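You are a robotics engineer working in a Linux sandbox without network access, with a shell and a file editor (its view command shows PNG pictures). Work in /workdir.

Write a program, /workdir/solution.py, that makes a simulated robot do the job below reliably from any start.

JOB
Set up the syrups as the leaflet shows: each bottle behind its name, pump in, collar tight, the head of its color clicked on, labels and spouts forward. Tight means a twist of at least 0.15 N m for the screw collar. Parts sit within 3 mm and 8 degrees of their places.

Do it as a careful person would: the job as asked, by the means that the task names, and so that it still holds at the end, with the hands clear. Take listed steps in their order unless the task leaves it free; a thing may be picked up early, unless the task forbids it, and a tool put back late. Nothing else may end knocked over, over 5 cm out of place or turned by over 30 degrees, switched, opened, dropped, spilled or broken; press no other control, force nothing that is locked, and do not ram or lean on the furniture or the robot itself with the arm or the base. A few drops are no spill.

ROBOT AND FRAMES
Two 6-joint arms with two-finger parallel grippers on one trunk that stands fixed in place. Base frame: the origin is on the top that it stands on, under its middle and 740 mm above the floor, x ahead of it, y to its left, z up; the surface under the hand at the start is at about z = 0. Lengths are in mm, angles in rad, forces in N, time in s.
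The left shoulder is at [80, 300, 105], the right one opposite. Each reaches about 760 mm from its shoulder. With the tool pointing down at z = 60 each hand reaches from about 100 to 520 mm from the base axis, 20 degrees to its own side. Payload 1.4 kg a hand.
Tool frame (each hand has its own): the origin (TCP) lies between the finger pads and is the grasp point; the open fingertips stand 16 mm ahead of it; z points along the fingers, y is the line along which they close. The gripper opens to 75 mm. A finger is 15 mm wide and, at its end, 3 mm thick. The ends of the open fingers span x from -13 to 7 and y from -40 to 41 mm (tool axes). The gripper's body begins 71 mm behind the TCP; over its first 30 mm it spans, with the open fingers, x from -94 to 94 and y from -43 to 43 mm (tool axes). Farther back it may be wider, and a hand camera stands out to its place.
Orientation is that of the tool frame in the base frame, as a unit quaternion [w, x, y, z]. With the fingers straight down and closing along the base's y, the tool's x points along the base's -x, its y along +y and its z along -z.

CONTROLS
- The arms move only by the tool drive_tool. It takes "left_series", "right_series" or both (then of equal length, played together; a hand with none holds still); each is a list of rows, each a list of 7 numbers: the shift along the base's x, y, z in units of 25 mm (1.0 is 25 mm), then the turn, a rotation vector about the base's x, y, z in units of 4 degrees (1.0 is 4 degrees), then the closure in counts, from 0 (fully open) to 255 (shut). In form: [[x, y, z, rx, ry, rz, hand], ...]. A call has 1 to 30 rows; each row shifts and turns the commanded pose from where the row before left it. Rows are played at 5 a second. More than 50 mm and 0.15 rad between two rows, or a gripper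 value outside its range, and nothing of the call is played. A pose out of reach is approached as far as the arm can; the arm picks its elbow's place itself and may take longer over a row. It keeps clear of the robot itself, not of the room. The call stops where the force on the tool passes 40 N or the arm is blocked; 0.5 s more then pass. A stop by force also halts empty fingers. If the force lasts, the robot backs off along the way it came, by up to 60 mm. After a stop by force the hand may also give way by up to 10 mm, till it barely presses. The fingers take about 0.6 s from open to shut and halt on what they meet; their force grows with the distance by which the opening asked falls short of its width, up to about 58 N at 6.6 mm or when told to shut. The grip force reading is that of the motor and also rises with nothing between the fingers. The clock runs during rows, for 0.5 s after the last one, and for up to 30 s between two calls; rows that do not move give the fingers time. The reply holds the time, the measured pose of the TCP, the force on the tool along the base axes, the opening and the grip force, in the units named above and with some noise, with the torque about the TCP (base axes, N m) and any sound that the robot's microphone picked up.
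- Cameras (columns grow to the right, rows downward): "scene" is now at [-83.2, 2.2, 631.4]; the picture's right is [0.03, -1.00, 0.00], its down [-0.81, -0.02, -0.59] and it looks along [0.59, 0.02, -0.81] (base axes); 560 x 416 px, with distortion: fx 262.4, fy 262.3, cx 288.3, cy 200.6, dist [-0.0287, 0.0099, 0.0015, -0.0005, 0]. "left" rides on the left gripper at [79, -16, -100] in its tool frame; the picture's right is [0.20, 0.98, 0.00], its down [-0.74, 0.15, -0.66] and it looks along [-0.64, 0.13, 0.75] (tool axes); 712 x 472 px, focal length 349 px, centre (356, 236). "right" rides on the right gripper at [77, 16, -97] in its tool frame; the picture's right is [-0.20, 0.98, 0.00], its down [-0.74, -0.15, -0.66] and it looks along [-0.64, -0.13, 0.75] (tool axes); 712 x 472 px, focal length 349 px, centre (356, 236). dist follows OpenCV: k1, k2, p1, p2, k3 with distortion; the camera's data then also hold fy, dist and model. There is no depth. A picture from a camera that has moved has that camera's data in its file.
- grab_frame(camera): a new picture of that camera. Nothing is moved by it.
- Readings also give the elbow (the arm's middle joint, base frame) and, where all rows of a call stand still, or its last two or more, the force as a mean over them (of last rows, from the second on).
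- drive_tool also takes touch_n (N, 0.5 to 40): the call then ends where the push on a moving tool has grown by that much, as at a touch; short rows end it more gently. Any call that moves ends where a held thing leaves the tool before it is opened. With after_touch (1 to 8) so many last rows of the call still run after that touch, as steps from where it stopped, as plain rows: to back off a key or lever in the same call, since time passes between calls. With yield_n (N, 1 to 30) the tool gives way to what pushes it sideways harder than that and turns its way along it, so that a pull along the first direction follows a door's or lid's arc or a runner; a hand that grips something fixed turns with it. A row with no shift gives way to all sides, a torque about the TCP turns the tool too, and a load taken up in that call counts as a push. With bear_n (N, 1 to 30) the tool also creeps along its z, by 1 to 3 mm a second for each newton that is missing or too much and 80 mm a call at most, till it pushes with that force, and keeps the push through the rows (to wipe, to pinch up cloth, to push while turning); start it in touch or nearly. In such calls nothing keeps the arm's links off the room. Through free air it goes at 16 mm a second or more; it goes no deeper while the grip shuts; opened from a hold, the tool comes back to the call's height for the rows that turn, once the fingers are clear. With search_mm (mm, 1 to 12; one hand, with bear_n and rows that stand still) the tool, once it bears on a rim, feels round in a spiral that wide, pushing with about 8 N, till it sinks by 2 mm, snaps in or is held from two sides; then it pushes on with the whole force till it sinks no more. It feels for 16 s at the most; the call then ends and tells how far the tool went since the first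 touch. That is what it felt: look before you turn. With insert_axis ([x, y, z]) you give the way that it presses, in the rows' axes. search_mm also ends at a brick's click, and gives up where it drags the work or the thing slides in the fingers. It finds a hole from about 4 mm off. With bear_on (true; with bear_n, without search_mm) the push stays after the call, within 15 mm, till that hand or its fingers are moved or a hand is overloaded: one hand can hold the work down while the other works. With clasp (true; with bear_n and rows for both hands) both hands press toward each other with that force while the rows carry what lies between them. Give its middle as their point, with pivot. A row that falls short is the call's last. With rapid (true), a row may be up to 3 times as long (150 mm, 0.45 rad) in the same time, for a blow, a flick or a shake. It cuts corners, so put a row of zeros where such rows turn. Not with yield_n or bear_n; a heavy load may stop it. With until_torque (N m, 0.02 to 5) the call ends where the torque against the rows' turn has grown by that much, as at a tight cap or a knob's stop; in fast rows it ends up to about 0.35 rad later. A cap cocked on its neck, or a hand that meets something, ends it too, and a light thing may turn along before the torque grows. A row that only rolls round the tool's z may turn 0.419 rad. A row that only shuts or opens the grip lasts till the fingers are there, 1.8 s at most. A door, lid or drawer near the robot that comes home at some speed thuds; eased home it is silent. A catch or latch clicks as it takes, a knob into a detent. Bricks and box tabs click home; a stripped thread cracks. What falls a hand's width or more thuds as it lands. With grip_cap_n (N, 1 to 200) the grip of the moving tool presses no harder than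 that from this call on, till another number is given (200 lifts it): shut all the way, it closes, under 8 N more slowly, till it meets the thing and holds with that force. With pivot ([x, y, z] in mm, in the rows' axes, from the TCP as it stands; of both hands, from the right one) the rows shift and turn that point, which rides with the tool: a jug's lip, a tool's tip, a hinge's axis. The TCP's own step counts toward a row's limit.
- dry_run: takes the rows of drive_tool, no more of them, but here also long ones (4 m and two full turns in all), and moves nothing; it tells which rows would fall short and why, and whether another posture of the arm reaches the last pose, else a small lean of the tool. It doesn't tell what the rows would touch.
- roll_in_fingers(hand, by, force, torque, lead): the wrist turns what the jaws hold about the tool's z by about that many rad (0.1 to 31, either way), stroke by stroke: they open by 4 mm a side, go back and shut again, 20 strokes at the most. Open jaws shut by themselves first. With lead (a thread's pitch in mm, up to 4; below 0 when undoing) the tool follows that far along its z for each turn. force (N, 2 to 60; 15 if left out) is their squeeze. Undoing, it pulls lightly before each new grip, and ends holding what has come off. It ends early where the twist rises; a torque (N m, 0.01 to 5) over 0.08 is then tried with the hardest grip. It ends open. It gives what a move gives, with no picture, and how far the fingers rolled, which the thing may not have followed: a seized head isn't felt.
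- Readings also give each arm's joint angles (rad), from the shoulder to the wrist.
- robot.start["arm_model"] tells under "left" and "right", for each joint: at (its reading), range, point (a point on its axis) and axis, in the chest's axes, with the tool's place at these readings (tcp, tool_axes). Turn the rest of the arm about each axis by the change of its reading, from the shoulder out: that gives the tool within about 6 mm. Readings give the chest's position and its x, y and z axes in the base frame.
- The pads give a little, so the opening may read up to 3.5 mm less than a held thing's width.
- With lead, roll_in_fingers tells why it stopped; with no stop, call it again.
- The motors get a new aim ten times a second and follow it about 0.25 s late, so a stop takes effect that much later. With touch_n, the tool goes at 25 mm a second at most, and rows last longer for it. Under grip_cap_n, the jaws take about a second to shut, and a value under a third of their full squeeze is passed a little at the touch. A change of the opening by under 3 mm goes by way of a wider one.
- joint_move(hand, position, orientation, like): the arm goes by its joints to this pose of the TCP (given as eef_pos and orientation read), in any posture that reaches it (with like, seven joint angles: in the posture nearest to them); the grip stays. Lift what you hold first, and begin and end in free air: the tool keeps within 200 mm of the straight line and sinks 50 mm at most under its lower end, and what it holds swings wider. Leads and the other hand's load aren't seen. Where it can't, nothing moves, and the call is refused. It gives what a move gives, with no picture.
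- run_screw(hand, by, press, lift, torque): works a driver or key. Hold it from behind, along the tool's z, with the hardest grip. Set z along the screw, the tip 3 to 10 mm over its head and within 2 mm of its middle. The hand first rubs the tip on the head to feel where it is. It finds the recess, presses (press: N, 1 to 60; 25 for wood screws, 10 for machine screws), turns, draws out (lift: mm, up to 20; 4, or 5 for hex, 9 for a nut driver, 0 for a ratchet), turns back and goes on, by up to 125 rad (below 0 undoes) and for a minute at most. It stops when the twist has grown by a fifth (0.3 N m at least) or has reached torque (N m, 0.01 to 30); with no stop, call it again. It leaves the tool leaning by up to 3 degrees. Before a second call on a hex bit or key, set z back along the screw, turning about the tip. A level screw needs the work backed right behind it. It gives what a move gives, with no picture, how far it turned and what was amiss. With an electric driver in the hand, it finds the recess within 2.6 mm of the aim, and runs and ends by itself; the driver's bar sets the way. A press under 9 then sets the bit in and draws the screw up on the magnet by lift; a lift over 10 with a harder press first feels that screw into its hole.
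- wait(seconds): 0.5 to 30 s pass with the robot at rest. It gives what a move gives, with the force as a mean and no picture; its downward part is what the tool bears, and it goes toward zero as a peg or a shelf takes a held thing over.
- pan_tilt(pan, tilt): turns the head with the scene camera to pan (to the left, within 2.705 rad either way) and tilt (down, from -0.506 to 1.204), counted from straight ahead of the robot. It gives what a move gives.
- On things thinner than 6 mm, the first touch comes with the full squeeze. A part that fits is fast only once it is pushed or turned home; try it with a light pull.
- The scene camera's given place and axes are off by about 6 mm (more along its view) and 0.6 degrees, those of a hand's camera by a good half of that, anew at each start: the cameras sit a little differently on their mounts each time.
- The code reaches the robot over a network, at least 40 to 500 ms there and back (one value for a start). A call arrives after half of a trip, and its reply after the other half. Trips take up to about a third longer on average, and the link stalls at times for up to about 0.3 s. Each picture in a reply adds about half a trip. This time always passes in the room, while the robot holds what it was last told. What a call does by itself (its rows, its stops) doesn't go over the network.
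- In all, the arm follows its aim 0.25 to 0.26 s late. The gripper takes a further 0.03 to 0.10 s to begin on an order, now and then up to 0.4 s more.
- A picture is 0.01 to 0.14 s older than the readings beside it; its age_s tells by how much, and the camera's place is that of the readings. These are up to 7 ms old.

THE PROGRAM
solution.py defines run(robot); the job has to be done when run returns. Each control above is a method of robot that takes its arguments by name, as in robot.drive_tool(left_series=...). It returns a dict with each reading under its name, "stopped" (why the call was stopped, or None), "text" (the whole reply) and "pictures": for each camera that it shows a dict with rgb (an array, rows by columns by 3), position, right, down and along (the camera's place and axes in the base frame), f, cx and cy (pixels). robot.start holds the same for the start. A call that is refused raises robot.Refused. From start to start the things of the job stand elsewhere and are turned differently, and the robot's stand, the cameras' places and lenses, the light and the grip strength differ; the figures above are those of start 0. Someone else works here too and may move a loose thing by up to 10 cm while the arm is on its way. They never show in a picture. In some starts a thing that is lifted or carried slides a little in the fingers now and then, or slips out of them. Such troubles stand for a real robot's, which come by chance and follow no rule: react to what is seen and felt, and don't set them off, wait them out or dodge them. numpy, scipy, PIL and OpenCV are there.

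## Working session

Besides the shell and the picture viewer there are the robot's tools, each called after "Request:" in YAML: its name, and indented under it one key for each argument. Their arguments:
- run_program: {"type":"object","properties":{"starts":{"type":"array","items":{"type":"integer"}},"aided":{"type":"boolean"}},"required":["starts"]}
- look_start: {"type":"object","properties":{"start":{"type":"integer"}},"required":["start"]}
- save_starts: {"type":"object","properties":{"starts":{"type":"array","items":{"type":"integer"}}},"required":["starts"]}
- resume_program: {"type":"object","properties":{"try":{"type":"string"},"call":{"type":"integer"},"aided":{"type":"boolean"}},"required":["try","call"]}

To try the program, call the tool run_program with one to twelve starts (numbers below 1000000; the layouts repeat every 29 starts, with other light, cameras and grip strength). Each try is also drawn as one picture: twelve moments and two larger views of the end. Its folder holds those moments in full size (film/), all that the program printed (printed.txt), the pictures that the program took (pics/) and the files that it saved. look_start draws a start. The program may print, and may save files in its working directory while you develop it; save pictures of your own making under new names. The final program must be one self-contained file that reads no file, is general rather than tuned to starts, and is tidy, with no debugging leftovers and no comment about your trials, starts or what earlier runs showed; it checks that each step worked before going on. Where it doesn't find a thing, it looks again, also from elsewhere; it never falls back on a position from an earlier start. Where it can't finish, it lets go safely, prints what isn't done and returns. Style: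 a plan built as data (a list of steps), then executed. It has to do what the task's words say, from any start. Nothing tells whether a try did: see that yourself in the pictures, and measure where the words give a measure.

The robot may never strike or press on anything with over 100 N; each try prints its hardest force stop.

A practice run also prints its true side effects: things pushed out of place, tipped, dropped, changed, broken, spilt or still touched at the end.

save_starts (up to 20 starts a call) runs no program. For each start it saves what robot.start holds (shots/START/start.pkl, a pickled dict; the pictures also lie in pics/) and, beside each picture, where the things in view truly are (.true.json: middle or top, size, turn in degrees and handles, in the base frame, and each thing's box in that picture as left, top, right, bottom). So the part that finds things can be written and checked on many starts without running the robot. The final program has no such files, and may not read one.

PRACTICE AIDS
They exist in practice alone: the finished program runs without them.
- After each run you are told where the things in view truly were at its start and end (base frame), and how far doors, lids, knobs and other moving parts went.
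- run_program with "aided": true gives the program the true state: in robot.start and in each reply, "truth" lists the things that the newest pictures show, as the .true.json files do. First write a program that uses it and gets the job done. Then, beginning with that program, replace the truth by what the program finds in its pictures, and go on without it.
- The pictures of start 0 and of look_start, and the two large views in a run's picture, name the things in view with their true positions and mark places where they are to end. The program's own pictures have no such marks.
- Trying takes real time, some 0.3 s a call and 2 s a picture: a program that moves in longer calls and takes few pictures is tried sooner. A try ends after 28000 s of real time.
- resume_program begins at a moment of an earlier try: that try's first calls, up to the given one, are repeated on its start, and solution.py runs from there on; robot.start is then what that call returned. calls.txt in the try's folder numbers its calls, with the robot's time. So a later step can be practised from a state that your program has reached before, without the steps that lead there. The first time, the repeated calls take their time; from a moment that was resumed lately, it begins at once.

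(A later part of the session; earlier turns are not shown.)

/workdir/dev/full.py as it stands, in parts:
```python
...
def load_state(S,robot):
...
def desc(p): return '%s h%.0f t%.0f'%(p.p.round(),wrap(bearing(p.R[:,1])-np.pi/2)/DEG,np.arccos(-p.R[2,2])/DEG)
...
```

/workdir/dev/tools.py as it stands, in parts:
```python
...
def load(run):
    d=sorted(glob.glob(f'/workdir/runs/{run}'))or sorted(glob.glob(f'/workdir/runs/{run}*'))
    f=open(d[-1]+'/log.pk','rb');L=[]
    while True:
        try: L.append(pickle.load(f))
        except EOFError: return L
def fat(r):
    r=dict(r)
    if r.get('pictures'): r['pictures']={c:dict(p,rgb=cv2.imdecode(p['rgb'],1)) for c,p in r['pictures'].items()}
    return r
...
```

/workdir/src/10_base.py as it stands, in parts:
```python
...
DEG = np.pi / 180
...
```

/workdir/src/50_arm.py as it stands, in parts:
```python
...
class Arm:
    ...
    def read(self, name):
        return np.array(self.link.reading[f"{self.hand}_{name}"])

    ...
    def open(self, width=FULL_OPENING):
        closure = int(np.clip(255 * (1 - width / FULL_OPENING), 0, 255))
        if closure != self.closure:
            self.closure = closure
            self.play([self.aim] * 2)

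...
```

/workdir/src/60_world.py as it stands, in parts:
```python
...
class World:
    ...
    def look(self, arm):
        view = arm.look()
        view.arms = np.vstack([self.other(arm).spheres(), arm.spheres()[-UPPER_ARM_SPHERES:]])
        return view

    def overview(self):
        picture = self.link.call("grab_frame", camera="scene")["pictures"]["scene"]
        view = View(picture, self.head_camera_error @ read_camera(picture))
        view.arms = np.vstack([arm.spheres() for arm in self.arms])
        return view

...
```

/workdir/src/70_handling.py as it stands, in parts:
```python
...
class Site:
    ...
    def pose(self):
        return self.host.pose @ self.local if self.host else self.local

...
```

```bash
cd /workdir; wc runs/020*/out.txt; head -75 runs/020_start0/out.txt | cut -c1-210; grep -E "^(START|Could|Trace)" tmp/mock.txt | grep -v "is not in its cup\|has no collar\|has no pump\|has no head\|not tight"
```

```text
   686  12657  67740 runs/020_start0/out.txt
   678  12857  67294 runs/020_start14/out.txt
   979  17428  93285 runs/020_start20/out.txt
   628   9877  52389 runs/020_start3/out.txt
  2971  52819 280708 total
    62 front lemon bottle 4.5 doubt 2 [err [-14.3   7.3  -0.5] tilt 0.0/0.0 yaw 4/3]
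    62 front raspberry bottle -20.5 doubt 2 [err [-14.    7.6  -0.5] tilt 0.0/0.0 yaw -21/-22]
    62 front mint bottle 4.5 doubt 2 [err [-14.2   7.4  -0.5] tilt 0.0/0.0 yaw 4/3]
    62 front lavender bottle -140.5 doubt 3 [err [-14.6   7.4  -0.5] tilt 0.0/0.0 yaw -140/-141]
    62 front lemon head -3.5 doubt 0 [err [-14.5   6.    0. ] tilt 0.0/0.0 yaw -4/-3]
    62 front raspberry head -135.0 doubt 0 [err [-14.3   6.4   0. ] tilt 0.0/0.0 yaw -135/-135]
    62 front mint head 93.0 doubt 0 [err [-13.    5.8   0. ] tilt 0.0/0.0 yaw 93/93]
    62 front lavender head 95.9 doubt 0 [err [-14.    5.6   0. ] tilt 0.0/0.0 yaw 96/96]
    63 lemon bottle [389.  417.2   0. ] 4.5 [err [-13.    6.2  -0.5] tilt 0.0/0.0 yaw 4/3]
    63 raspberry bottle [460.2 340.6   0. ] -20.5 [err [-12.8   6.6  -0.5] tilt 0.0/0.0 yaw -21/-22]
    63 mint bottle [434.1 225.7   0. ] 4.5 [err [-12.9   6.7  -0.5] tilt 0.0/0.0 yaw 4/3]
    63 lavender bottle [318.7 258.7   0. ] -140.5 [err [-13.3   6.7  -0.5] tilt 0.0/0.0 yaw -140/-141]
    63 rack [321.8  16.1   0. ] 0.2 
    63 leaflet [486.1  46.6   0. ] 0.3 
    63 stand [ 502.4 -311.7    0. ] 29.7 
    63 collar [ 368.6 -297.5    0. ] 0.0 [err [-11.4   6.5   0. ] tilt 0.0/0.0 yaw 0/34]
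    63 collar [ 417.5 -153.9    0. ] 0.0 [err [-11.5   6.1   0. ] tilt 0.0/0.0 yaw 0/-32]
    63 collar [ 302.4 -434.1    0. ] 0.0 [err [-10.6   5.9   0. ] tilt 0.0/0.0 yaw 0/-19]
    63 collar [ 202.7 -106.6    0. ] 0.0 [err [-12.3   5.4   0. ] tilt 0.0/0.0 yaw 0/-35]
    63 lemon head [161.2   8.8   0. ] -3.5 [err [-12.8   5.6   0. ] tilt 0.0/0.0 yaw -3/-3]
    63 raspberry head [150.4 110.1   0. ] -135.0 [err [-12.7   6.    0. ] tilt 0.0/0.0 yaw -135/-135]
    63 mint head [ 192.8 -161.6    0. ] 93.1 [err [-11.5   5.4   0. ] tilt 0.0/0.0 yaw 93/93]
    63 lavender head [208.8  45.6   0. ] 95.7 [err [-12.8   5.7   0. ] tilt 0.0/0.0 yaw 96/96]
    63 pump [ 465.2 -246.5    9. ] 29.7 [err [-10.8   6.5   0. ] tilt 0.0/0.0 yaw 30/29]
    63 pump [ 490.  -289.9    9. ] 29.7 [err [-11.    6.1   0. ] tilt 0.0/0.0 yaw 30/29]
    63 pump [ 514.8 -333.4    9. ] 29.7 [err [-10.2   6.6   0. ] tilt 0.0/0.0 yaw 30/29]
    63 pump [ 539.6 -376.8    9. ] 29.7 [err [-10.4   6.2   0. ] tilt 0.0/0.0 yaw 30/29]
>> 63 t=129 cpu=113 stand the lavender bottle behind its name
    64 close_on lavender bottle right [318. 258. 143.] h40 t61
    68 confirm lavender bottle [ 1.9 -1.1  0.3] [0. 0. 0.] [err [-11.3   5.5  -0.2] tilt 0.0/0.0 yaw -140/-141]
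    70 confirm lavender bottle [ 0.3 -0.   0.6] [0. 0. 0.] [err [-11.    5.5   0.1] tilt 0.0/0.0 yaw -140/-141]
    77 closed 26.7 [-0.2  0.7  0.3] [ 0.2 -0.2  0.3]
    78 aim left False dist 585 off 68 elev 20
    81 aim left True dist 189 off 5 elev -6
    84 hold lavender bottle [ 1.4 -1.6 -0.9] [-0.6 -0.5  0. ] pres [[0.69, 0.98], [0.48, 0.53]] [err [-12.5   6.5   0.9] tilt 1.0/1.0 yaw -90/-90]
    84 site [0.9 0.  0.2] [0. 0. 0.] 
    87 hold lavender bottle [-0.8  1.2 -0.1] [0.1 0.2 0. ] pres [[0.75, 0.98], [0.52, 0.53]] [err [-11.9   6.3   1.7] tilt 0.1/0.0 yaw -90/-90]
    87 site [ 0.4 -0.3  0.3] [0. 0. 0.] 
    92 lower from [-0.1  0.4 38. ] [ 0.2  0.2 -0.2] right [ 323. -106.  197.] h90 t62
    107 lowered -0.2 [-0.5  4.5 -0.2] [ 1.  -0.   0.1] lag [-3.9  1.3  2.4] [ 0.6  1.2 -0.1] [-4.   0.2  2.3]
    112 confirm lavender bottle [ 0.3 -0.5  1.4] [ 0.  0. -0.] [err [-12.5   5.6   0.9] tilt 0.0/0.0 yaw -90/-90]
Done: stand the lavender bottle behind its name.
>> 112 t=243 cpu=128 stand the mint bottle behind its name
    113 close_on mint bottle right [433. 224. 143.] h54 t61
    116 confirm mint bottle [-0.2  0.8  1.3] [0. 0. 0.] [err [-13.1   7.5   0.8] tilt 0.0/0.0 yaw 4/3]
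    119 confirm mint bottle [-1.7 -1.   0.1] [0. 0. 0.] [err [-14.8   6.4  -0.4] tilt 0.0/0.0 yaw 4/3]
    124 closed 25.8 [-0.1 -0.8  1.5] [-0.4  0.2 -0.4]
    126 aim left True dist 241 off 8 elev -2
    131 hold mint bottle [ 0.5  2.  -1.4] [ 0.5 -0.4  0. ] pres [[0.72, 0.91], [0.52, 0.53]] [err [-12.2   6.7   0.9] tilt 0.6/0.0 yaw 0/-2]
    131 site [-0.2  0.1  0.3] [0. 0. 0.] 
    134 hold mint bottle [-0.3  0.2  0.2] [0.1 0.5 0. ] pres [[0.76, 0.91], [0.53, 0.53]] [err [-11.6   4.7   0.7] tilt 0.5/0.0 yaw 1/-1]
    134 site [ 0.2 -0.6 -0. ] [0. 0. 0.] 
    135 lower from [ 0.4  0.2 38.3] [ 0.   0.  -0.2] right [321. -26. 198.] h50 t60
    153 lowered -0.6 [ 3.2  3.8 -0.6] [ 0.8 -0.7  0.2] lag [ 0.2 -0.1  2.2] [ 0.5 -0.2  0. ] [-1.5 -1.2  6.7]
    158 confirm mint bottle [1.3 0.5 1.3] [ 0.  0. -0.] [err [-11.8   5.6   0.8] tilt 0.0/0.0 yaw 0/-2]
Done: stand the mint bottle behind its name.
>> 158 t=315 cpu=137 stand the raspberry bottle behind its name
    159 close_on raspberry bottle left [459. 341. 143.] h-20 t54
    162 confirm raspberry bottle [ 0.1 -1.1  0.1] [0. 0. 0.] [err [-12.6   5.5  -0.4] tilt 0.0/0.0 yaw -21/-22]
    165 confirm raspberry bottle [-1.   2.2  0.2] [0. 0. 0.] [err [-13.7   7.7  -0.3] tilt 0.0/0.0 yaw -21/-22]
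    169 closed 26.7 [ 0.9 -0.3  1.5] [ 0.1 -0.3 -0.3]
    172 aim right True dist 312 off 34 elev 9
    177 hold raspberry bottle [ 0.2  0.1 -0.7] [-0.  -0.2 -0. ] pres [[0.64, 0.56], [0.58, 0.83]] [err [-12.8   7.5   1.1] tilt 0.5/0.0 yaw -0/-2]
    177 site [-0.9 -0.1  0.4] [0. 0. 0.] 
    180 hold raspberry bottle [-0.2 -0.5  0.1] [-0.  -0.1  0. ] pres [[0.67, 0.56], [0.57, 0.83]] [err [-13.2   6.3   0.8] tilt 0.3/0.0 yaw 0/-1]
    180 site [-0.8  0.1  0.3] [0. 0. 0.] 
    180 lower from [ 0.4  0.  39. ] [-0.  -0.3  0.2] left [320.  57. 199.] h0 t54
    196 lowered -0.3 [ 6.4 -1.  -0.3] [-0.3 -1.3  0.3] lag [0.4 1.2 3.4] [ 0.6 -0.5 -0.3] [-2.   3.6  3.2]
    201 confirm raspberry bottle [-0.2 -1.6  1.5] [0. 0. 0.] [err [-13.6   5.5   1. ] tilt 0.0/0.0 yaw 1/-1]
Done: stand the raspberry bottle behind its name.
>> 201 t=377 cpu=144 stand the lemon bottle behind its name
    202 close_on lemon bottle left [387. 417. 143.] h-5 t54
    204 confirm lemon bottle [-0.3 -0.6  0.3] [0. 0. 0.] [err [-13.3   5.6  -0.2] tilt 0.0/0.0 yaw 4/3]
    207 confirm lemon bottle [-0.6 -0.3  0.4] [0. 0. 0.] [err [-14.    5.3  -0.1] tilt 0.0/0.0 yaw 4/3]
    208 closed 26.1 [ 0.2  0.6 -0.2] [-0.1 -0.   0.4]
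START 0 clock 883 calls 390 pics 223 cpu 97
START 1 clock 937 calls 426 pics 230 cpu 120
START 2 clock 889 calls 363 pics 222 cpu 285
START 3 clock 944 calls 434 pics 229 cpu 97
Could not screw the raspberry collar tight: the left arm has no free way.
START 4 clock 979 calls 429 pics 232 cpu 98
START 5 clock 873 calls 376 pics 217 cpu 98
START 6 clock 948 calls 400 pics 229 cpu 130
START 7 clock 951 calls 435 pics 231 cpu 123
START 8 clock 992 calls 458 pics 249 cpu 93
Could not screw the lavender collar tight: the hands cannot both get at the lavender bottle.
Could not screw the lavender collar tight: the hands cannot both get at the lavender bottle.
START 9 clock 871 calls 419 pics 214 cpu 100
START 10 clock 906 calls 406 pics 230 cpu 88
Could not screw the lavender collar tight: the hands cannot both get at the lavender bottle.
Could not screw the lavender collar tight: the hands cannot both get at the lavender bottle.
START 11 clock 850 calls 396 pics 214 cpu 71
Could not stand the lavender bottle behind its name: the right arm has no free way.
Could not stand the lavender bottle behind its name: the right arm has no free way.
START 12 clock 714 calls 293 pics 172 cpu 146
Could not screw the lemon collar tight: the left arm has no free way.
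Could not screw the lemon collar tight: the left arm has no free way.
START 13 clock 801 calls 328 pics 210 cpu 114
START 14 clock 876 calls 382 pics 223 cpu 64
Could not screw the raspberry collar tight: the left arm has no free way.
START 15 clock 842 calls 372 pics 218 cpu 95
START 16 clock 949 calls 437 pics 230 cpu 67
START 17 clock 953 calls 421 pics 226 cpu 86
START 18 clock 914 calls 407 pics 231 cpu 100
Could not click the lavender head on: the right arm has no free way.
START 19 clock 1003 calls 441 pics 240 cpu 135
START 20 clock 942 calls 425 pics 227 cpu 82
Could not slip a collar over the lemon pump: no hand can bring the collar to its place.
Could not slip a collar over the lemon pump: no hand can bring the collar to its place.
START 21 clock 830 calls 347 pics 206 cpu 125
START 22 clock 958 calls 401 pics 233 cpu 96
Could not screw the lemon collar tight: the left arm has no free way.
Could not screw the lemon collar tight: the left arm has no free way.
START 23 clock 888 calls 374 pics 215 cpu 103
Could not click the lavender head on: the right arm has no free way.
START 24 clock 989 calls 415 pics 232 cpu 129
START 25 clock 871 calls 363 pics 224 cpu 100
Could not screw the raspberry collar tight: the left arm has no free way.
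START 26 clock 871 calls 398 pics 224 cpu 85
Could not slip a collar over the lavender pump: the right arm has no free way.
Could not slip a collar over the mint pump: the right arm has no free way.
Could not slip a collar over the raspberry pump: the right arm has no free way.
Could not screw the raspberry collar tight: the left arm has no free way.
START 27 clock 923 calls 403 pics 237 cpu 127
START 28 clock 882 calls 351 pics 219 cpu 116
```

View /workdir/runs/020_start0/film.png

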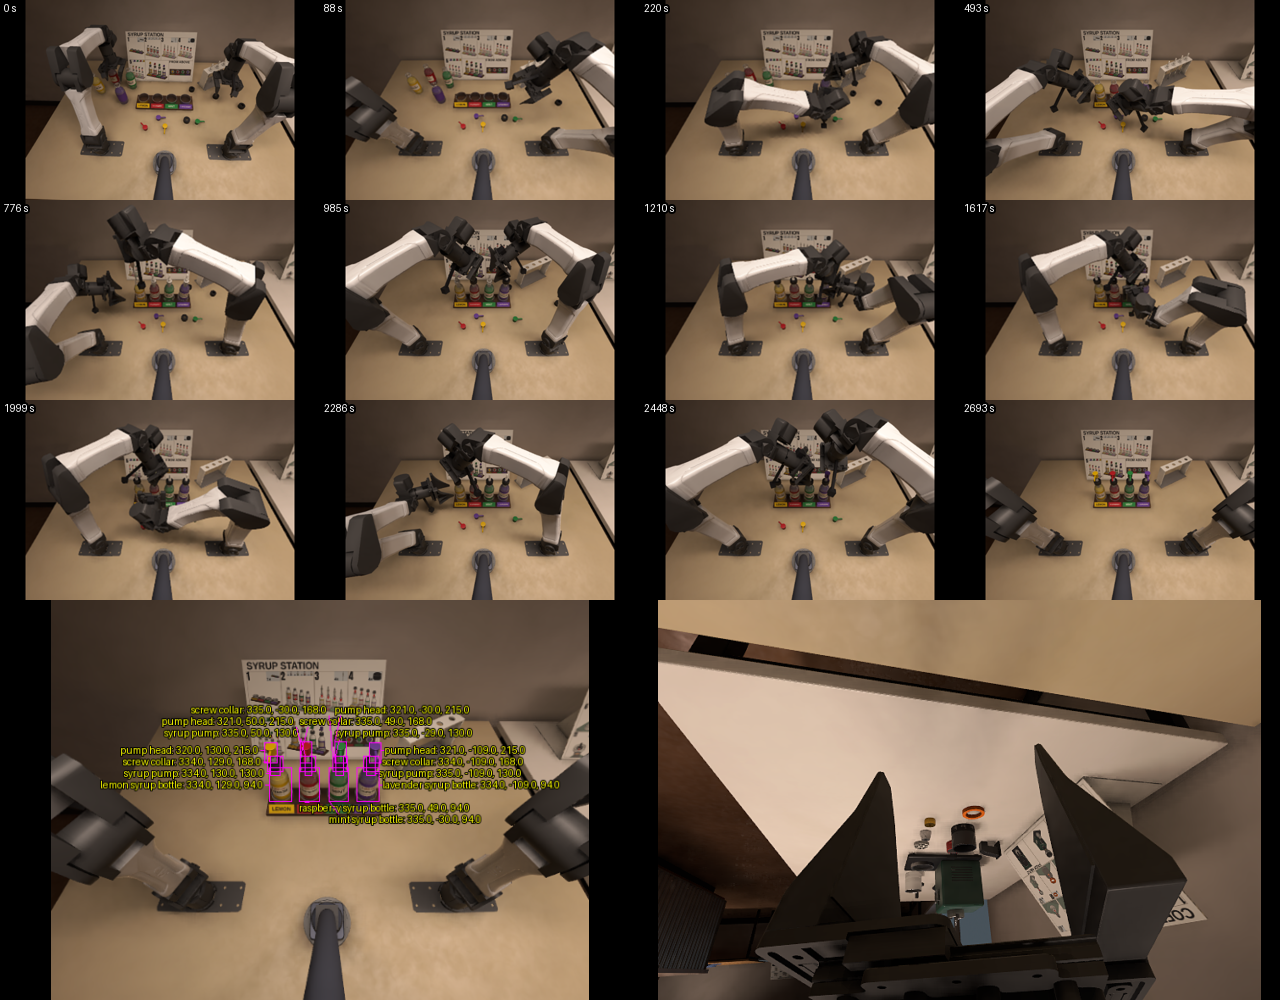

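```bash
cd /workdir; ls -l --time-style=full-iso solution.py tmp/mock.txt runs/020*/{out.txt,log.pk,film.png,calls.txt} | cut -c24-; for d in runs/020*; do ls $d/pics | wc -l; done; ls -l --time-style=full-iso runs/020_start0/pics | sed -n '2p;100p;$p'; head -3 runs/020_start0/calls.txt; grep ">>" runs/020_start0/out.txt
```

```text
t     37783 1970-01-01 00:00:00.000000000 +0000 runs/020_start0/calls.txt
t   1244638 1970-01-01 00:00:00.000000000 +0000 runs/020_start0/film.png
t 111507537 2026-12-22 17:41:42.719165389 +0000 runs/020_start0/log.pk
t     67740 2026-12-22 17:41:42.719165389 +0000 runs/020_start0/out.txt
t     37588 1970-01-01 00:00:00.000000000 +0000 runs/020_start14/calls.txt
t   1200205 1970-01-01 00:00:00.000000000 +0000 runs/020_start14/film.png
t 107129919 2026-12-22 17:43:40.689914038 +0000 runs/020_start14/log.pk
t     67294 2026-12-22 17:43:40.689914038 +0000 runs/020_start14/out.txt
t     59405 1970-01-01 00:00:00.000000000 +0000 runs/020_start20/calls.txt
t   1201586 1970-01-01 00:00:00.000000000 +0000 runs/020_start20/film.png
t 195931672 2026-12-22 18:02:45.957862606 +0000 runs/020_start20/log.pk
t     93285 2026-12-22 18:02:45.957862606 +0000 runs/020_start20/out.txt
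t     28281 1970-01-01 00:00:00.000000000 +0000 runs/020_start3/calls.txt
t   1108092 1970-01-01 00:00:00.000000000 +0000 runs/020_start3/film.png
t 100835533 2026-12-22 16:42:45.150078205 +0000 runs/020_start3/log.pk
t     52389 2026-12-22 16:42:50.906077946 +0000 runs/020_start3/out.txt
t    109585 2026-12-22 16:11:06.113443853 +0000 solution.py
t    180768 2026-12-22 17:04:00.402020934 +0000 tmp/mock.txt
520
506
948
518
-rw-r--r-- 1 agent agent    196 1970-01-01 00:00:00.000000000 +0000 000_left.json
-rw-r--r-- 1 agent agent    195 1970-01-01 00:00:00.000000000 +0000 134_right.json
-rw-r--r-- 1 agent agent 397835 1970-01-01 00:00:00.000000000 +0000 913_right.png
1 2.3 s drive_tool
2 4.8 s drive_tool
3 6.0 s pan_tilt
>> 63 t=129 cpu=113 stand the lavender bottle behind its name
>> 112 t=243 cpu=128 stand the mint bottle behind its name
>> 158 t=315 cpu=137 stand the raspberry bottle behind its name
>> 201 t=377 cpu=144 stand the lemon bottle behind its name
>> 241 t=433 cpu=151 turn the lavender label forward
>> 260 t=472 cpu=155 turn the mint label forward
>> 264 t=478 cpu=156 turn the raspberry label forward
>> 268 t=485 cpu=158 turn the lemon label forward
>> 272 t=492 cpu=159 put a pump into the lavender bottle
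>> 332 t=572 cpu=166 put a pump into the mint bottle
>> 390 t=648 cpu=173 put a pump into the raspberry bottle
>> 456 t=736 cpu=181 put a pump into the lemon bottle
>> 514 t=815 cpu=188 slip a collar over the lavender pump
>> 559 t=883 cpu=196 slip a collar over the mint pump
>> 580 t=916 cpu=199 slip a collar over the raspberry pump
>> 627 t=983 cpu=206 slip a collar over the lemon pump
>> 671 t=1056 cpu=213 slip a collar over the mint pump
>> 692 t=1089 cpu=215 slip a collar over the mint pump
>> 737 t=1147 cpu=219 screw the lavender collar tight
>> 859 t=1382 cpu=222 screw the mint collar tight
>> 977 t=1623 cpu=228 screw the raspberry collar tight
>> 1191 t=2001 cpu=233 screw the lemon collar tight
>> 1339 t=2285 cpu=240 screw the mint collar tight
>> 1364 t=2338 cpu=244 bring the lavender label back to the front
>> 1370 t=2350 cpu=246 bring the mint label back to the front
>> 1389 t=2382 cpu=250 bring the raspberry label back to the front
>> 1393 t=2388 cpu=251 bring the lemon label back to the front
>> 1397 t=2396 cpu=253 click the lavender head on
>> 1432 t=2447 cpu=257 click the mint head on
>> 1473 t=2506 cpu=263 click the raspberry head on
>> 1513 t=2570 cpu=270 click the lemon head on
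>> 1549 t=2619 cpu=275 see that the lavender spout and label face forward
>> 1557 t=2634 cpu=278 see that the mint spout and label face forward
>> 1564 t=2648 cpu=282 see that the raspberry spout and label face forward
>> 1572 t=2662 cpu=285 see that the lemon spout and label face forward
```

```bash
cd /workdir; sed -n '/^>> 241/,/^>> 390/p;/^>> 514/,/^>> 580/p;/^>> 671/,/^>> 737/p' runs/020_start0/out.txt | sed 's/  */ /g; s/\[ /[/g; s/ \]/]/g; s/\[-\?0\. -\?0\. -\?0\.\] //' | cut -c1-170
```

```text
>> 241 t=433 cpu=151 turn the lavender label forward
 242 aim left False dist 324 off 15 elev 17
 243 aim right True dist 243 off 3 elev 24
 244 confirm lavender bottle [1. 0.9 0.9] [err [-11.5 6.5 0.4] tilt 0.0/0.0 yaw -90/-90]
 244 front lavender bottle -92.5 doubt 3 [err [-11.5 6.5 -0.5] tilt 0.0/0.0 yaw -93/-90]
 244 close_on lavender bottle right [322. -103. 159.] h-12 t61
 247 confirm lavender bottle [-0. -0.9 1.1] [err [-11.6 5.6 0.6] tilt 0.0/0.0 yaw -93/-90]
 250 confirm lavender bottle [0.5 -1.2 1.] [err [-11.1 4.4 0.5] tilt 0.0/0.0 yaw -93/-90]
 252 closed 26.3 [-0.4 1.1 0.6] [-0.2 -0.2 0.2]
 253 swing right [322. -107. 159.] h80 t61 w 26.3 lag [0.6 -0.9 0.4] [0.1 0.3 -0.7] [-5. 1.1 -2.2] [-0.04, 0.0, -0.09]
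 256 aim left True dist 241 off 9 elev 8
 259 aim right True dist 241 off 16 elev 9
 260 confirm lavender bottle [-2. 1.7 1.4] [err [-13.1 7. 0.9] tilt 0.0/0.0 yaw 0/2]
 260 front lavender bottle 2.0 doubt 1 [err [-13.1 7. -0.5] tilt 0.0/0.0 yaw 2/2]
Done: turn the lavender label forward.
>> 260 t=472 cpu=155 turn the mint label forward
 261 aim left True dist 241 off 22 elev 8
 263 aim right True dist 309 off 3 elev 23
 264 confirm mint bottle [-2.3 0.2 1.6] [err [-14.1 5.8 1.1] tilt 0.0/0.0 yaw 0/-2]
 264 front mint bottle -2.5 doubt 2 [err [-14.1 5.8 -0.5] tilt 0.0/0.0 yaw -3/-2]
Done: turn the mint label forward.
>> 264 t=478 cpu=156 turn the raspberry label forward
 265 aim left True dist 240 off 22 elev 8
 267 aim right True dist 312 off 3 elev 9
 268 confirm raspberry bottle [1.4 1.4 0.6] [err [-12.2 7. 0.1] tilt 0.0/0.0 yaw 1/-1]
 268 front raspberry bottle -1.0 doubt 3 [err [-12.2 7. -0.5] tilt 0.0/0.0 yaw -1/-1]
Done: turn the raspberry label forward.
>> 268 t=485 cpu=158 turn the lemon label forward
 269 aim left True dist 241 off 4 elev 23
 271 aim right True dist 312 off 3 elev 9
 272 confirm lemon bottle [-0.6 0.6 0.7] [err [-13.6 6.1 0.2] tilt 0.0/0.0 yaw 0/-1]
 272 front lemon bottle -0.0 doubt 1 [err [-13.6 6.1 -0.5] tilt 0.0/0.0 yaw -0/-1]
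Done: turn the lemon label forward.
>> 272 t=492 cpu=159 put a pump into the lavender bottle
 273 close_on pump right [463. -247. 152.] h10 t48
 276 confirm pump [0.3 1. -0.5] [0. 0. -0.1] [err [-10.5 7.5 -0.5] tilt 0.0/0.0 yaw 30/29]
 278 confirm pump [0.6 -0.4 -0.3] [0. 0. -0.1] [err [-9.8 7. -0.3] tilt 0.0/0.0 yaw 29/29]
 280 closed 12.2 [3.3 0.6 1.8] [-0.1 -0.8 -0.1]
 282 aim left True dist 240 off 6 elev 8
 286 hold pump [-3.6 -2.4 -1.] [-0.6 0.8 -0.] pres [[0.29, 0.47], [0.6, 0.49]] [err [-10.6 8.2 0.4] tilt 1.2/1.0 yaw 60/56]
 286 site [2.4 0. 0.9] [err [-10.7 7.1 0.4] tilt 0.0/0.0 yaw 2/2]
 289 hold pump [0.6 -0.2 0.3] [-0. -0.4 0.] pres [[0.29, 0.54], [0.5, 0.49]] [err [-9.6 6.1 0.7] tilt 0.3/0.0 yaw 60/57]
 289 site [2.4 -0. 0.9] [err [-10.8 7. 0.4] tilt 0.0/0.0 yaw 2/2]
 293 lower from [-0.6 0.2 136.3] [0.1 -0.3 0.3] right [324. -104. 327.] h41 t49
 327 lowered -1.1 [3.5 2.3 -1.1] [0.4 -0.6 -0.] lag [1. 1. 4.9] [0.5 -0.5 -0.1] [-3.4 -1.7 -0.1]
 332 over seat pump -1.4 [err [-13.1 7. 0.] tilt 0.0/0.0 yaw 60/58]
Done: put a pump into the lavender bottle.
>> 332 t=572 cpu=166 put a pump into the mint bottle
 333 close_on pump right [489. -290. 152.] h-1 t48
 335 confirm pump [-0.2 -2.2 -0.5] [0. 0. -0.3] [err [-10.4 4.3 -0.5] tilt 0.0/0.0 yaw 29/29]
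 338 confirm pump [0. 1.3 0.2] [0. 0. 0.2] [err [-10.3 5.6 0.2] tilt 0.0/0.0 yaw 29/29]
 340 closed 12.3 [2.3 -0.6 2.4] [0. -0.7 -0.4]
 342 aim left True dist 239 off 6 elev 8
 346 hold pump [-5. -3.2 1.6] [-0.7 0.7 -0.] pres [[0.33, 0.47], [0.55, 0.47]] [err [-12.7 6.9 3.] tilt 1.2/1.0 yaw 70/62]
 346 site [0.9 0.1 0.7] [err [-13.2 5.9 0.2] tilt 0.0/0.0 yaw -3/-2]
 352 hold pump [-0.1 0.5 0.6] [0.4 -0.3 0.] pres [[0.4, 0.54], [0.58, 0.47]] [err [-11.1 5.2 3.4] tilt 0.1/0.0 yaw 70/62]
 352 site [0.8 0.2 0.9] [err [-13.3 6. 0.4] tilt 0.0/0.0 yaw -3/-2]
 353 lower from [0.5 0.8 135.8] [0.2 -0.1 -0.2] right [325. -22. 323.] h40 t49
 385 lowered 2.4 [2.2 3.5 2.4] [0.5 -0.6 0.1] lag [0.4 1.9 4.8] [0.8 -0.7 0.] [-3.5 -4.6 -2.2]
 390 over seat pump -0.8 [err [-14.1 4.8 0.] tilt 0.0/0.0 yaw 70/63]
Done: put a pump into the mint bottle.
>> 390 t=648 cpu=173 put a pump into the raspberry bottle
>> 514 t=815 cpu=188 slip a collar over the lavender pump
 515 close_on collar right [366. -297. 19.] h0 t31
 518 confirm collar [0. -1.3 -0.2] [err [-11.3 5.2 -0.2] tilt 0.0/0.0 yaw 0/34]
 520 confirm collar [0.5 -0.5 0.3] [err [-10.9 4.7 0.3] tilt 0.0/0.0 yaw 0/34]
 521 closed 34.8 [-0.5 0.5 -0.3] [0.4 -0.2 0.1]
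 523 aim left True dist 239 off 19 elev -21
 527 hold collar [-0.6 -0.1 1.4] [-1.1 1.5 0.] pres [[0.43, 0.79], [0.77, 0.6]] [err [-12.1 5.8 0.6] tilt 2.3/1.0 yaw 40/75]
 527 site [0.3 -0.9 0.7] [err [-12.8 6.2 0.2] tilt 0.0/0.0 yaw 2/2]
 531 hold collar [-0.4 0.5 -0.1] [0.1 -0.1 0.] pres [[0.49, 0.73], [0.74, 0.6]] [err [-11.2 5.3 0.3] tilt 0.4/2.0 yaw 40/75]
 531 site [1.5 -1.6 1.3] [err [-11.6 5.5 0.8] tilt 0.0/0.0 yaw 2/2]
 534 lower from [0.3 -0.6 60.4] [0.3 -0.3 -0.1] right [322. -109. 243.] h40 t33
 554 lowered -1.8 [0.3 0.8 -1.8] [0.4 -0.1 0.1] lag [-1.6 -0.8 4.4] [0.4 0.2 -0.] [0.7 -0.4 11.]
 559 over seat collar -1.1 [err [-13.1 6. 0.] tilt 0.0/0.0 yaw 40/75]
Done: slip a collar over the lavender pump.
>> 559 t=883 cpu=196 slip a collar over the mint pump
 560 close_on collar right [300. -433. 19.] h-30 t31
 562 confirm collar [0.1 -2.2 0.2] [err [-10.4 3.6 0.2] tilt 0.0/0.0 yaw 0/-19]
 570 confirm collar [0.7 0.1 0.3] [err [-9.7 3.7 0.3] tilt 0.0/0.0 yaw 0/-19]
Could not slip a collar over the mint pump: the fingers missed the collar.
>> 580 t=916 cpu=199 slip a collar over the raspberry pump
>> 671 t=1056 cpu=213 slip a collar over the mint pump
 672 close_on collar right [301. -435. 19.] h-30 t31
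 675 confirm collar [-5.1 5.2 -0.9] [err [-8.8 3.9 -0.9] tilt 0.0/0.0 yaw 0/-44]
 683 confirm collar [-1.4 0.4 -1.] [err [-10.2 4.3 -1.] tilt 0.0/0.0 yaw 0/-44]
Could not slip a collar over the mint pump: the fingers missed the collar.
>> 692 t=1089 cpu=215 slip a collar over the mint pump
 693 close_on collar right [295. -429. 19.] h-30 t31
 696 confirm collar [0.9 0.1 0.1] [err [-9.3 4.4 0.1] tilt 0.0/0.0 yaw 0/-44]
 699 confirm collar [0.6 -0.3 0.7] [err [-8.7 4.1 0.7] tilt 0.0/0.0 yaw 0/-44]
 700 closed 34.2 [0.5 0.6 1.1] [0.2 0.1 -0.]
 703 aim left True dist 193 off 22 elev -22
 707 hold collar [-0. 0.4 0.8] [-0.9 0.9 0.] pres [[0.56, 0.81], [0.73, 0.62]] [err [-11.7 7.5 -0.5] tilt 1.3/0.0 yaw 80/36]
 707 site [0.1 0.9 0.7] [err [-14. 6.7 0.2] tilt 0.0/0.0 yaw -3/-2]
 710 hold collar [-0.3 -0.2 0.2] [-0.3 0.3 0.] pres [[0.56, 0.77], [0.69, 0.62]] [err [-11.1 6.7 -0.1] tilt 0.5/1.0 yaw 80/36]
 710 site [1.5 1.7 0.6] [err [-12.6 7.5 0.1] tilt 0.0/0.0 yaw -3/-2]
 712 lower from [-0.4 -0.6 60.8] [-0.1 -0.1 -0.1] right [320. -25. 244.] h50 t32
 732 lowered -1.4 [0.2 0.9 -1.4] [0.2 -0.3 0.1] lag [0.3 -3.4 3.3] [-0.1 -0. -0.3] [1.8 -0.2 10.2]
 737 over seat collar -1.1 [err [-14.1 5.8 0.] tilt 0.0/0.0 yaw 80/36]
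Done: slip a collar over the mint pump.
>> 737 t=1147 cpu=219 screw the lavender collar tight
```

```bash
cd /workdir; cat > dev/o.sh <<'EOF'
#!/bin/bash
# o.sh RUN FROM TO
awk -v a=$2 -v b=$3 '{n=($1==">>"||$1=="#")?$2:$1; if(n~/^[0-9]+$/)c=n; if(c>=a&&c<=b)print}' /workdir/runs/$1/out.txt | sed 's/  */ /g; s/\[ /[/g; s/ \]/]/g; s/\[-\?0\. -\?0\. -\?0\.\] //; s/\.\([] ]\)/\1/g; s/ tilt 0.0\/0.0//' | cut -c1-190
EOF
chmod +x dev/o.sh; dev/o.sh 020_start0 737 775;echo ...; dev/o.sh 020_start0 835 880; echo ...; dev/o.sh 020_start0 955 977; dev/o.sh 020_start0 1339 1364
```

```text
 737 over seat collar -1.1 [err [-14.1 5.8 0] yaw 80/36]
Done: slip a collar over the mint pump.
>> 737 t=1147 cpu=219 screw the lavender collar tight
 738 twist plan ('left', '[320 -104 183] h-10 t47', -70, '[322 -104 116] h72 t90')
 744 confirm lavender bottle [1.8 0.8 0.8] [err [-11.3 6.9 0.3] yaw 2/2]
 749 swing left [321 -102 186] h-9 t46 w 53.8 lag [-1 1.1 -0.1] [0.1 0.5 0.5] [-1.5 2.7 1.1] [0.06, 0.0, 0.1]
 752 swing left [321 -103 185] h-25 t47 w 34.6 lag [-1.2 0.2 0.5] [-0.2 0 1.3] [1 -3.6 6.4] [-0.11, 0.17, 0.11]
 753 swing left [322 -101 186] h-41 t47 w 34.6 lag [-0.5 0.9 0.9] [-0.2 0.4 0.9] [1.6 -4.7 6.1] [-0.06, 0.03, 0.08]
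 754 swing left [322 -102 185] h-57 t47 w 34.6 lag [-1.6 0.2 0.6] [-0.2 0.4 1.2] [-3.6 4.6 -3.2] [-0.17, 0.16, 0.15]
 755 swing left [323 -101 185] h-74 t47 w 34.6 lag [-0.7 1 0.6] [-0.1 0.4 1.1] [-4.8 5.7 -0.1] [-0.17, 0.05, 0.09]
 757 swing left [318 -103 185] h-10 t47 w 49.8 lag [-3.7 -0.4 -0.4] [-0.2 0.3 -0.1] [-2.2 8.9 -4.7] [-0.07, -0.02, -0.14]
 760 swing left [322 -102 185] h-25 t47 w 34.5 lag [-1.3 0.8 1.1] [-0.4 -0.1 1.1] [0.8 -4.8 6.5] [-0.06, 0.14, 0.11]
 761 swing left [323 -101 186] h-41 t47 w 34.5 lag [-1.1 0.4 1.4] [-0.5 0.3 1.1] [1.8 -4 6.6] [-0.1, 0.11, 0.09]
 762 swing left [323 -101 186] h-57 t47 w 34.5 lag [-1.4 0.5 1.6] [-0.3 0.5 1.2] [2.2 -2.8 5.4] [-0.01, 0.17, 0.13]
 763 swing left [323 -101 185] h-74 t47 w 34.5 lag [-1.5 0.6 1.4] [-0 0.4 1] [-4.4 5.6 -0.8] [-0.12, 0.07, 0.07]
 765 swing left [318 -103 185] h-10 t47 w 50.6 lag [-3.2 0 0.1] [-0.5 0.4 -0] [-2 8.7 -4.2] [-0.03, -0.01, -0.09]
 768 swing left [323 -101 185] h-25 t47 w 34.2 lag [-0.4 1.1 1.3] [-0.3 0.1 1.2] [0.8 -5.2 7.2] [0.09, 0.06, 0.09]
 769 swing left [322 -102 185] h-41 t47 w 34.2 lag [-1.1 0.2 1.6] [-0.3 0.1 1.3] [2.6 -4.9 4.7] [-0.12, 0.05, 0.11]
 770 swing left [323 -102 185] h-57 t47 w 34.2 lag [-1.3 -0.2 1.4] [-0.4 0.1 1.3] [2.3 -3.7 4.3] [-0.05, 0.12, 0.13]
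 771 swing left [323 -102 185] h-74 t47 w 34.2 lag [-1.8 -0.3 1.3] [-0.2 0.2 1] [-5.4 5.4 -0.3] [-0.24, 0.06, 0.1]
 773 swing left [319 -102 184] h-10 t47 w 50.3 lag [-3 0.3 -0.4] [-0.1 0.5 0] [-1.4 8.5 -4.8] [-0.09, 0.03, -0.03]
...
 836 swing left [318 -99 182] h-9 t47 w 50.4 lag [-3.6 3.5 1.4] [-0.4 0.5 0.4] [-2.2 8.2 -5.3] [-0.06, 0.06, -0.09]
 840 swing left [323 -102 180] h-25 t47 w 34.5 lag [0.3 2.6 2.4] [-0.4 -0.2 1.3] [2.2 -5.2 5] [0.01, -0.04, 0.07]
 841 swing left [323 -103 180] h-41 t47 w 34.5 lag [-0.7 1.7 2.8] [-0.5 0.1 1.2] [2 -3.9 4.2] [-0.02, 0.17, 0.12]
 842 swing left [323 -103 180] h-57 t48 w 34.5 lag [-1 1.3 2.7] [-0.7 0.1 1.2] [-2.3 2.6 -1.7] [-0.19, 0.05, 0.11]
 843 swing left [323 -102 179] h-74 t47 w 34.5 lag [-1.1 1.9 2.4] [-0.3 0.3 1.1] [-3.9 2.5 -0.1] [-0.09, 0.1, 0.12]
 845 swing left [318 -99 180] h-10 t47 w 50.4 lag [-3.2 4.1 0.2] [-0.3 0.5 0.1] [-2.2 7.5 -3.8] [-0.05, 0.03, -0.08]
 850 swing left [323 -102 178] h-25 t47 w 34.7 lag [0 4.1 0.6] [0.2 0.2 1.4] [2.1 -6.9 5] [0.05, -0.03, 0.21]
 851 swing left [324 -104 178] h-40 t47 w 34.2 lag [0.7 2.1 0.7] [-0.7 0.4 2.4] [2.1 -4.6 1] [-0.05, 0.01, 0.34]
 852 swing left [326 -103 178] h-54 t47 w 34.5 lag [1.4 2.6 0.9] [-1 1.2 4.1] [-3.1 1.6 -4.5] [-0.11, 0.02, 0.85]
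 853 swing left [325 -102 178] h-60 t47 w 34.4 lag [1 3.3 0.8] [-0.8 0.9 3.9] [-3.9 2.3 -6.8] [-0.15, 0.0, 0.66]
 859 over seat collar -2.3 [err [-11.3 6.9 0] yaw 2/53]
Done: screw the lavender collar tight.
>> 859 t=1382 cpu=222 screw the mint collar tight
 860 twist plan ('left', '[318 -22 183] h-20 t31', -70, '[321 -23 116] h16 t90')
 866 confirm mint bottle [3 0.4 -0.4] [err [-11.1 6.2 -0.9] yaw -3/-3]
 871 swing left [317 -16 186] h-19 t30 w 54.8 lag [-4.2 5.5 1] [0.4 0.4 0.6] [-1.5 0.6 1.7] [0.02, 0.01, 0.08]
 876 swing left [322 -20 183] h-35 t31 w 34.8 lag [-0.6 2 -0] [-0.2 0.1 1] [4.1 -6.1 3.9] [0.07, 0.16, 0.07]
 877 swing left [323 -20 183] h-52 t31 w 34.8 lag [-0.7 1.9 -0.1] [-0.1 0 0.8] [0.1 -0.3 0] [-0.22, -0.07, 0.06]
 878 swing left [323 -20 182] h-68 t31 w 34.8 lag [-0.9 1.9 -0.2] [0.1 0 1.1] [-5.3 3.2 -0.7] [-0.2, -0.03, 0.09]
 879 swing left [323 -19 183] h-84 t31 w 34.8 lag [-1.1 2.3 0.2] [0.3 -0.2 0.8] [-5.7 3.6 -2.3] [-0.12, -0.06, 0.09]
...
 955 swing left [323 -19 177] h-84 t31 w 34.5 lag [-1.7 4.5 -0.1] [0.3 -0.2 1.4] [-6 3.5 -3] [-0.05, 0.11, 0.07]
 957 swing left [318 -17 180] h-20 t31 w 50.3 lag [-3.8 5.3 1.2] [0 0.5 0.3] [-3.3 7.2 -4.7] [-0.06, 0.01, -0.06]
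 961 swing left [323 -20 180] h-35 t31 w 34.9 lag [-0.5 4.2 2.3] [0.1 -0.1 0.9] [3.7 -5.3 5.6] [0.11, -0.06, 0.09]
 962 swing left [324 -21 179] h-51 t31 w 34.9 lag [-0.6 3.4 2.3] [0.3 -0.1 1.1] [-1.7 0.6 1.1] [-0.11, -0.14, 0.08]
 963 swing left [324 -20 179] h-68 t31 w 34.9 lag [-0.9 3.7 2.2] [0.2 -0.2 1] [-4.4 3.6 -1] [-0.26, -0.05, 0.08]
 964 swing left [324 -20 179] h-84 t31 w 34.9 lag [-1.7 3.7 2.2] [0.2 -0.3 1.2] [-3.4 2.9 0.3] [-0.19, 0.13, 0.06]
 966 swing left [318 -16 181] h-20 t30 w 49.9 lag [-4 5.9 2.2] [-0.1 0.6 0.4] [-3.8 6 -2.8] [-0.09, -0.02, -0.08]
 971 swing left [324 -20 179] h-35 t31 w 35.1 lag [-0.1 3.5 2.9] [-0.2 -0.3 1] [-2 0.6 0.4] [0.13, -0.17, 0.09]
 972 swing left [324 -20 179] h-50 t32 w 34.8 lag [-0.5 2.9 3] [-0.7 -0.1 2.6] [3.3 -6.3 3.7] [0.09, 0.05, 0.46]
 973 swing left [324 -21 179] h-54 t32 w 34.7 lag [-0.4 2.3 2.9] [-0.8 0.2 3.1] [-5.6 2.4 0] [-0.12, 0.0, 0.49]
 # 974 ["left hand out of reach, approached as far as the arm can: row 1 (row 1: the arm can't take that pose from this posture; short by 0.0 mm and 0.052 rad)"]
Could not screw the mint collar tight: the left arm stopped: out of reach.
>> 977 t=1623 cpu=228 screw the raspberry collar tight
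 1339 over seat collar -0.8 [err [-12.4 7.6 0] yaw -0/8]
Done: screw the lemon collar tight.
>> 1339 t=2285 cpu=240 screw the mint collar tight
 1340 twist plan ('right', '[324 -25 183] h100 t39', -60, '[324 -23 116] h0 t90')
 1346 confirm mint bottle [-1.9 -1.3 0.5] [err [-12.9 4.9 0] yaw -3/-2]
 1353 swing right [322 -27 184] h100 t39 w 54.3 lag [-0.7 -0.1 -1.7] [-0.5 0.3 -0.1] [6.3 1.6 2.3] [0.02, 0.08, 0.05]
 1356 swing right [322 -25 184] h83 t39 w 33.8 lag [-0.2 1.2 -0.5] [-0.2 -0.5 1.7] [5.4 0.8 3.4] [-0.02, -0.03, 0.47]
 1357 swing right [321 -26 185] h66 t39 w 33.7 lag [-0.3 0.8 -0.1] [-0.4 -0.7 2.7] [4.2 0.8 5.3] [-0.16, -0.05, 0.56]
 1358 swing right [320 -24 185] h62 t39 w 33.7 lag [-0.9 1.7 -0.1] [-0.8 -0.8 3.2] [5 2 3.7] [-0.06, 0.0, 0.72]
 1364 over seat collar -0.5 [err [-12.9 5.9 0] yaw -3/-4]
Done: screw the mint collar tight.
>> 1364 t=2338 cpu=244 bring the lavender label back to the front
```

```bash
cd /workdir; cat > dev/replay.py <<'EOF'
exec(open('/workdir/dev/tools.py').read());exec(open('/workdir/dev/full.py').read())
class Log:
    "calls numbered as in calls.txt"
    def __init__(s,run):
        L=load(run);s.start=L[0][2];s.states=[r for n,k,r in L if n=='state'];C=[e for e in L[1:] if e[0]!='state']
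        first=[i for i,e in enumerate(L) if e[0]=='state'];s.off=s.states[0]['call']-(first[0]-1) if first else 0
        s.calls={i+1+s.off:e for i,e in enumerate(C)}
    def reading(s,n): return next(s.calls[i][2] for i in range(n,0,-1) if 'clock' in s.calls[i][2])
    def world(s,n,exact=False):
        S=[x for x in s.states if x['call']<=n][-1];r=Replay(s,S['call'] if exact else n)
        w,plan,_=load_state(S,r);w.link.reading=s.reading(r.n);w.plan=plan;return w
    def view(s,w,n):
        w.link.robot.n=n-1;w.link.reading=s.reading(n);c=s.calls[n][1]['camera']
        v=w.overview() if c=='scene' else w.look(w.arms[c=='right']);v.truth=s.calls[n][2].get('truth');v.n=n;v.cam=c;return v
    def pics(s,a,b): return [n for n in range(a,b+1) if n in s.calls and s.calls[n][0]=='grab_frame']
    def show(s,a,b):
        w=s.world(a)
        for n in range(a,b+1):
            c,k,r=s.calls[n]
            if c!='drive_tool': print(n,c,k);continue
            h='left' if 'left_series' in k else 'right';rows=np.array(k[h+'_series']);w.link.reading=r;A=w.arms[h=='right']
            print(n,h[0],len(rows),(rows[:,:3].sum(0)*25).round(1),int(rows[-1,6]),'->',A.pose.p.round(1),desc(A.pose).split(']')[1],'w',A.opening,'F',A.read('force'),'q',(A.q/DEG).round(1),r['stopped'] or '',*re.findall('heard.*',r['text']))
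class Replay:
    class Refused(Exception): pass
    def __init__(s,log,n): s.log=log;s.n=n;s.truths=[]
    def __getattr__(s,name):
        def f(**k):
            s.n+=1;c,kk,r=s.log.calls[s.n]
            if c!=name or k.get('camera')!=kk.get('camera'): raise RuntimeError(f'diverged at {s.n}: {name} vs {c}')
            if c=='grab_frame' and r.get('truth'): s.truths=s.truths[-3:]+[r['truth']]
            return fat(r)
        return f
EOF
python - <<'EOF'
exec(open('/workdir/dev/replay.py').read())
L=Log('020_start0');L.show(560,580);L.show(972,977)
print(L.calls[973][2]['left_joint angles'],L.calls[973][2]['text'])
EOF
```

```text
560 grab_frame {'camera': 'scene'}
561 r 17 [ -23.9 -305.  -161.3] 61 -> [ 273.7 -419.7   67.7]  h-30 t31 w 56.7 F [ 0.9 -1.2  2.1] q [-29.8 -23.1 138.3  31.5  -0.2  -3.3] 
562 grab_frame {'camera': 'right'}
563 r 8 [ 27.1 -14.  -49.4] 61 -> [ 297.7 -434.    18.5]  h-30 t30 w 56.6 F [-5.4  5.5 10.4] q [-30.1 -11.3 142.2  16.   -0.5  -3.3] 
564 r 2 [ 2.4 -1.1  1.2] 61 -> [ 298.1 -433.8   18.5]  h-30 t30 w 56.9 F [-8.   7.1 10.8] q [-30.2 -10.7 141.5  16.8  -0.7  -3.5] 
565 r 2 [ 0.6 -0.9  0.3] 61 -> [ 298.  -434.    18.7]  h-30 t30 w 56.9 F [-1.6  2.5 13.4] q [-30.2 -10.7 141.5  16.8  -0.7  -3.4] 
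566 r 2 [ 1.4 -0.9  0.6] 61 -> [ 298.  -433.8   18.5]  h-30 t30 w 56.9 F [-4.1  3.3 14.1] q [-30.1 -11.2 142.1  16.   -0.6  -3.4] 
567 r 2 [ 2.  -1.1  0.7] 61 -> [ 298.2 -434.    18.5]  h-30 t30 w 56.9 F [-9.6  7.4 11.5] q [-30.1 -11.  141.9  16.3  -0.6  -3.4] 
568 r 2 [ 1.  -0.5  0.2] 61 -> [ 298.3 -434.3   18.5]  h-30 t30 w 56.9 F [-9.   8.4 14.2] q [-30.2 -10.6 141.5  16.7  -0.6  -3.5] 
569 r 2 [ 0.8 -0.1  0.2] 61 -> [ 298.4 -434.3   18.5]  h-30 t29 w 56.9 F [-9.   8.2 13.6] q [-30.2 -10.3 141.1  17.1  -0.6  -3.4] 
570 grab_frame {'camera': 'right'}
571 r 2 [ 2.1 -0.8  1. ] 61 -> [ 299.1 -432.8   18.4]  h-30 t30 w 56.9 F [-7.7  3.7 16.4] q [-29.7 -10.6 141.5  16.7  -0.5  -3.4] 
572 r 2 [ 1.3 -1.3  0.6] 61 -> [ 299.  -433.7   18.4]  h-30 t30 w 56.9 F [-11.9   6.7  15. ] q [-29.9 -10.3 141.2  16.9  -0.5  -3.5] 
573 r 2 [ 1.4 -0.6  0.8] 61 -> [ 298.7 -433.9   18.5]  h-30 t30 w 56.9 F [-8.1  5.6 17.4] q [-30.  -10.7 141.6  16.5  -0.5  -3.5] 
574 r 2 [ 1.5 -0.7  0.6] 61 -> [ 299.3 -433.4   18.5]  h-30 t30 w 56.9 F [-12.3   7.2  15. ] q [-29.8 -10.4 141.3  16.8  -0.5  -3.4] 
575 r 2 [ 1.1 -0.8  0.7] 61 -> [ 298.8 -433.7   18.5]  h-30 t30 w 56.9 F [-7.1  5.6 18.5] q [-29.9 -11.1 142.1  15.9  -0.5  -3.4] 
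576 r 2 [ 1.7 -1.   0.7] 61 -> [ 298.9 -434.    18.4]  h-30 t30 w 56.9 F [-13.9   9.6  18.7] q [-30.  -10.9 141.9  16.1  -0.6  -3.3] 
577 r 2 [ 0.5 -0.2  0.1] 61 -> [ 299.2 -433.9   18.3]  h-30 t30 w 56.9 F [-13.5   8.   18. ] q [-30.  -10.2 141.1  16.9  -0.6  -3.3] 
578 r 3 [-0.  0. -0.] 255 -> [ 319.4 -444.4   24.1]  h-30 t35 w 0.0 F [ 2.2 -1.8  1. ] q [-30.   -9.6 141.4  10.5  -0.9  -3.4] 
579 r 2 [-0.  0. -0.] 193 -> [ 319.3 -444.7   24. ]  h-30 t35 w 18.1 F [-1.   1.3  0.1] q [-30.2  -9.5 141.2  10.7  -1.2  -3.6] 
580 r 8 [-28.3  16.1  45.6] 193 -> [ 294.3 -430.    69.1]  h-30 t36 w 18.1 F [ 0.7 -0.8 -4.2] q [-30.1 -21.7 138.9  24.5  -1.1  -3.6] 
972 l 6 [0.1 1.  0.2] 255 -> [323.6 -20.3 179.1]  h-50 t32 w 34.8 F [ 3.3 -6.3  3.7] q [-49.4  14.7  78.   54.3   1.8  -1.7] 
973 l 4 [-1.4  1.9 -0.6] 255 -> [323.9 -20.8 179. ]  h-54 t32 w 34.7 F [-5.6  2.4  0. ] q [-48.7  15.   77.6  54.7   4.7   2.5] 
974 l 2 [-0.  0. -0.] 85 -> [323.8 -21.1 179.1]  h-54 t32 w 49.9 F [-0.3  0.3 -0.2] q [-48.8  15.   77.5  54.7   4.7   2.5] 
975 l 8 [-17.4  24.9  46.7] 85 -> [303.6   6.1 221.6]  h-54 t31 w 49.9 F [ 1.  0. -2.] q [-48.3  10.1  73.5  63.9   5.    3. ] 
976 r 2 [ 0. -0. -0.] 21 -> [324.9 -23.1 116.8]  h16 t90 w 68.6 F [-0.3  2.  -0.1] q [ 64.7   3.  155.8 -71.9  48.   -3.1] 
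977 r 8 [-53.8 -16.   -3.1] 21 -> [271.6 -37.9 115.5]  h16 t90 w 68.6 F [ 0.1  2.9 -3.6] q [ 75.6  -4.  162.9 -71.8  58.7  -2.9] 
[0.85, 0.262, 0.0, 1.353, 0.955, 1.489, -0.044] clock: 1615.5
left_eef_pos: [333.9, -29.9, 183.7]
left_orientation: [0.244, 0.425, 0.859, -0.147]
left_force: [-5.6, 2.4, 0.0]
left_ft_torque: [-0.12, 0.0, 0.49]
left_gripper_width: 34.7
left_finger_force: 31.9
left_joint angles: [0.85, 0.262, 0.0, 1.353, 0.955, 1.489, -0.044]
left_elbow: [115.0, 234.1, 355.7]
right_eef_pos: [328.5, -24.8, 128.1]
right_orientation: [0.713, -0.105, 0.686, 0.098]
right_force: [0.5, 0.7, 0.0]
right_ft_torque: [-0.03, -0.09, -0.39]
right_gripper_width: 50.8
right_finger_force: 39.8
right_joint angles: [1.131, 0.052, 0.0, 2.719, -1.253, 2.412, -0.056]
right_elbow: [73.5, -270.0, 369.8]
left joints allow a turn about the tool's z of: [1.92, -2.269]
chest position: [-0.1, 0.0, 105.0]
chest axes: [[1.0, 0.0, 0.0], [0.0, 1.0, 0.0], [0.0, 0.0, 1.0]]
head pan, tilt: [-0.002, 0.949]
```

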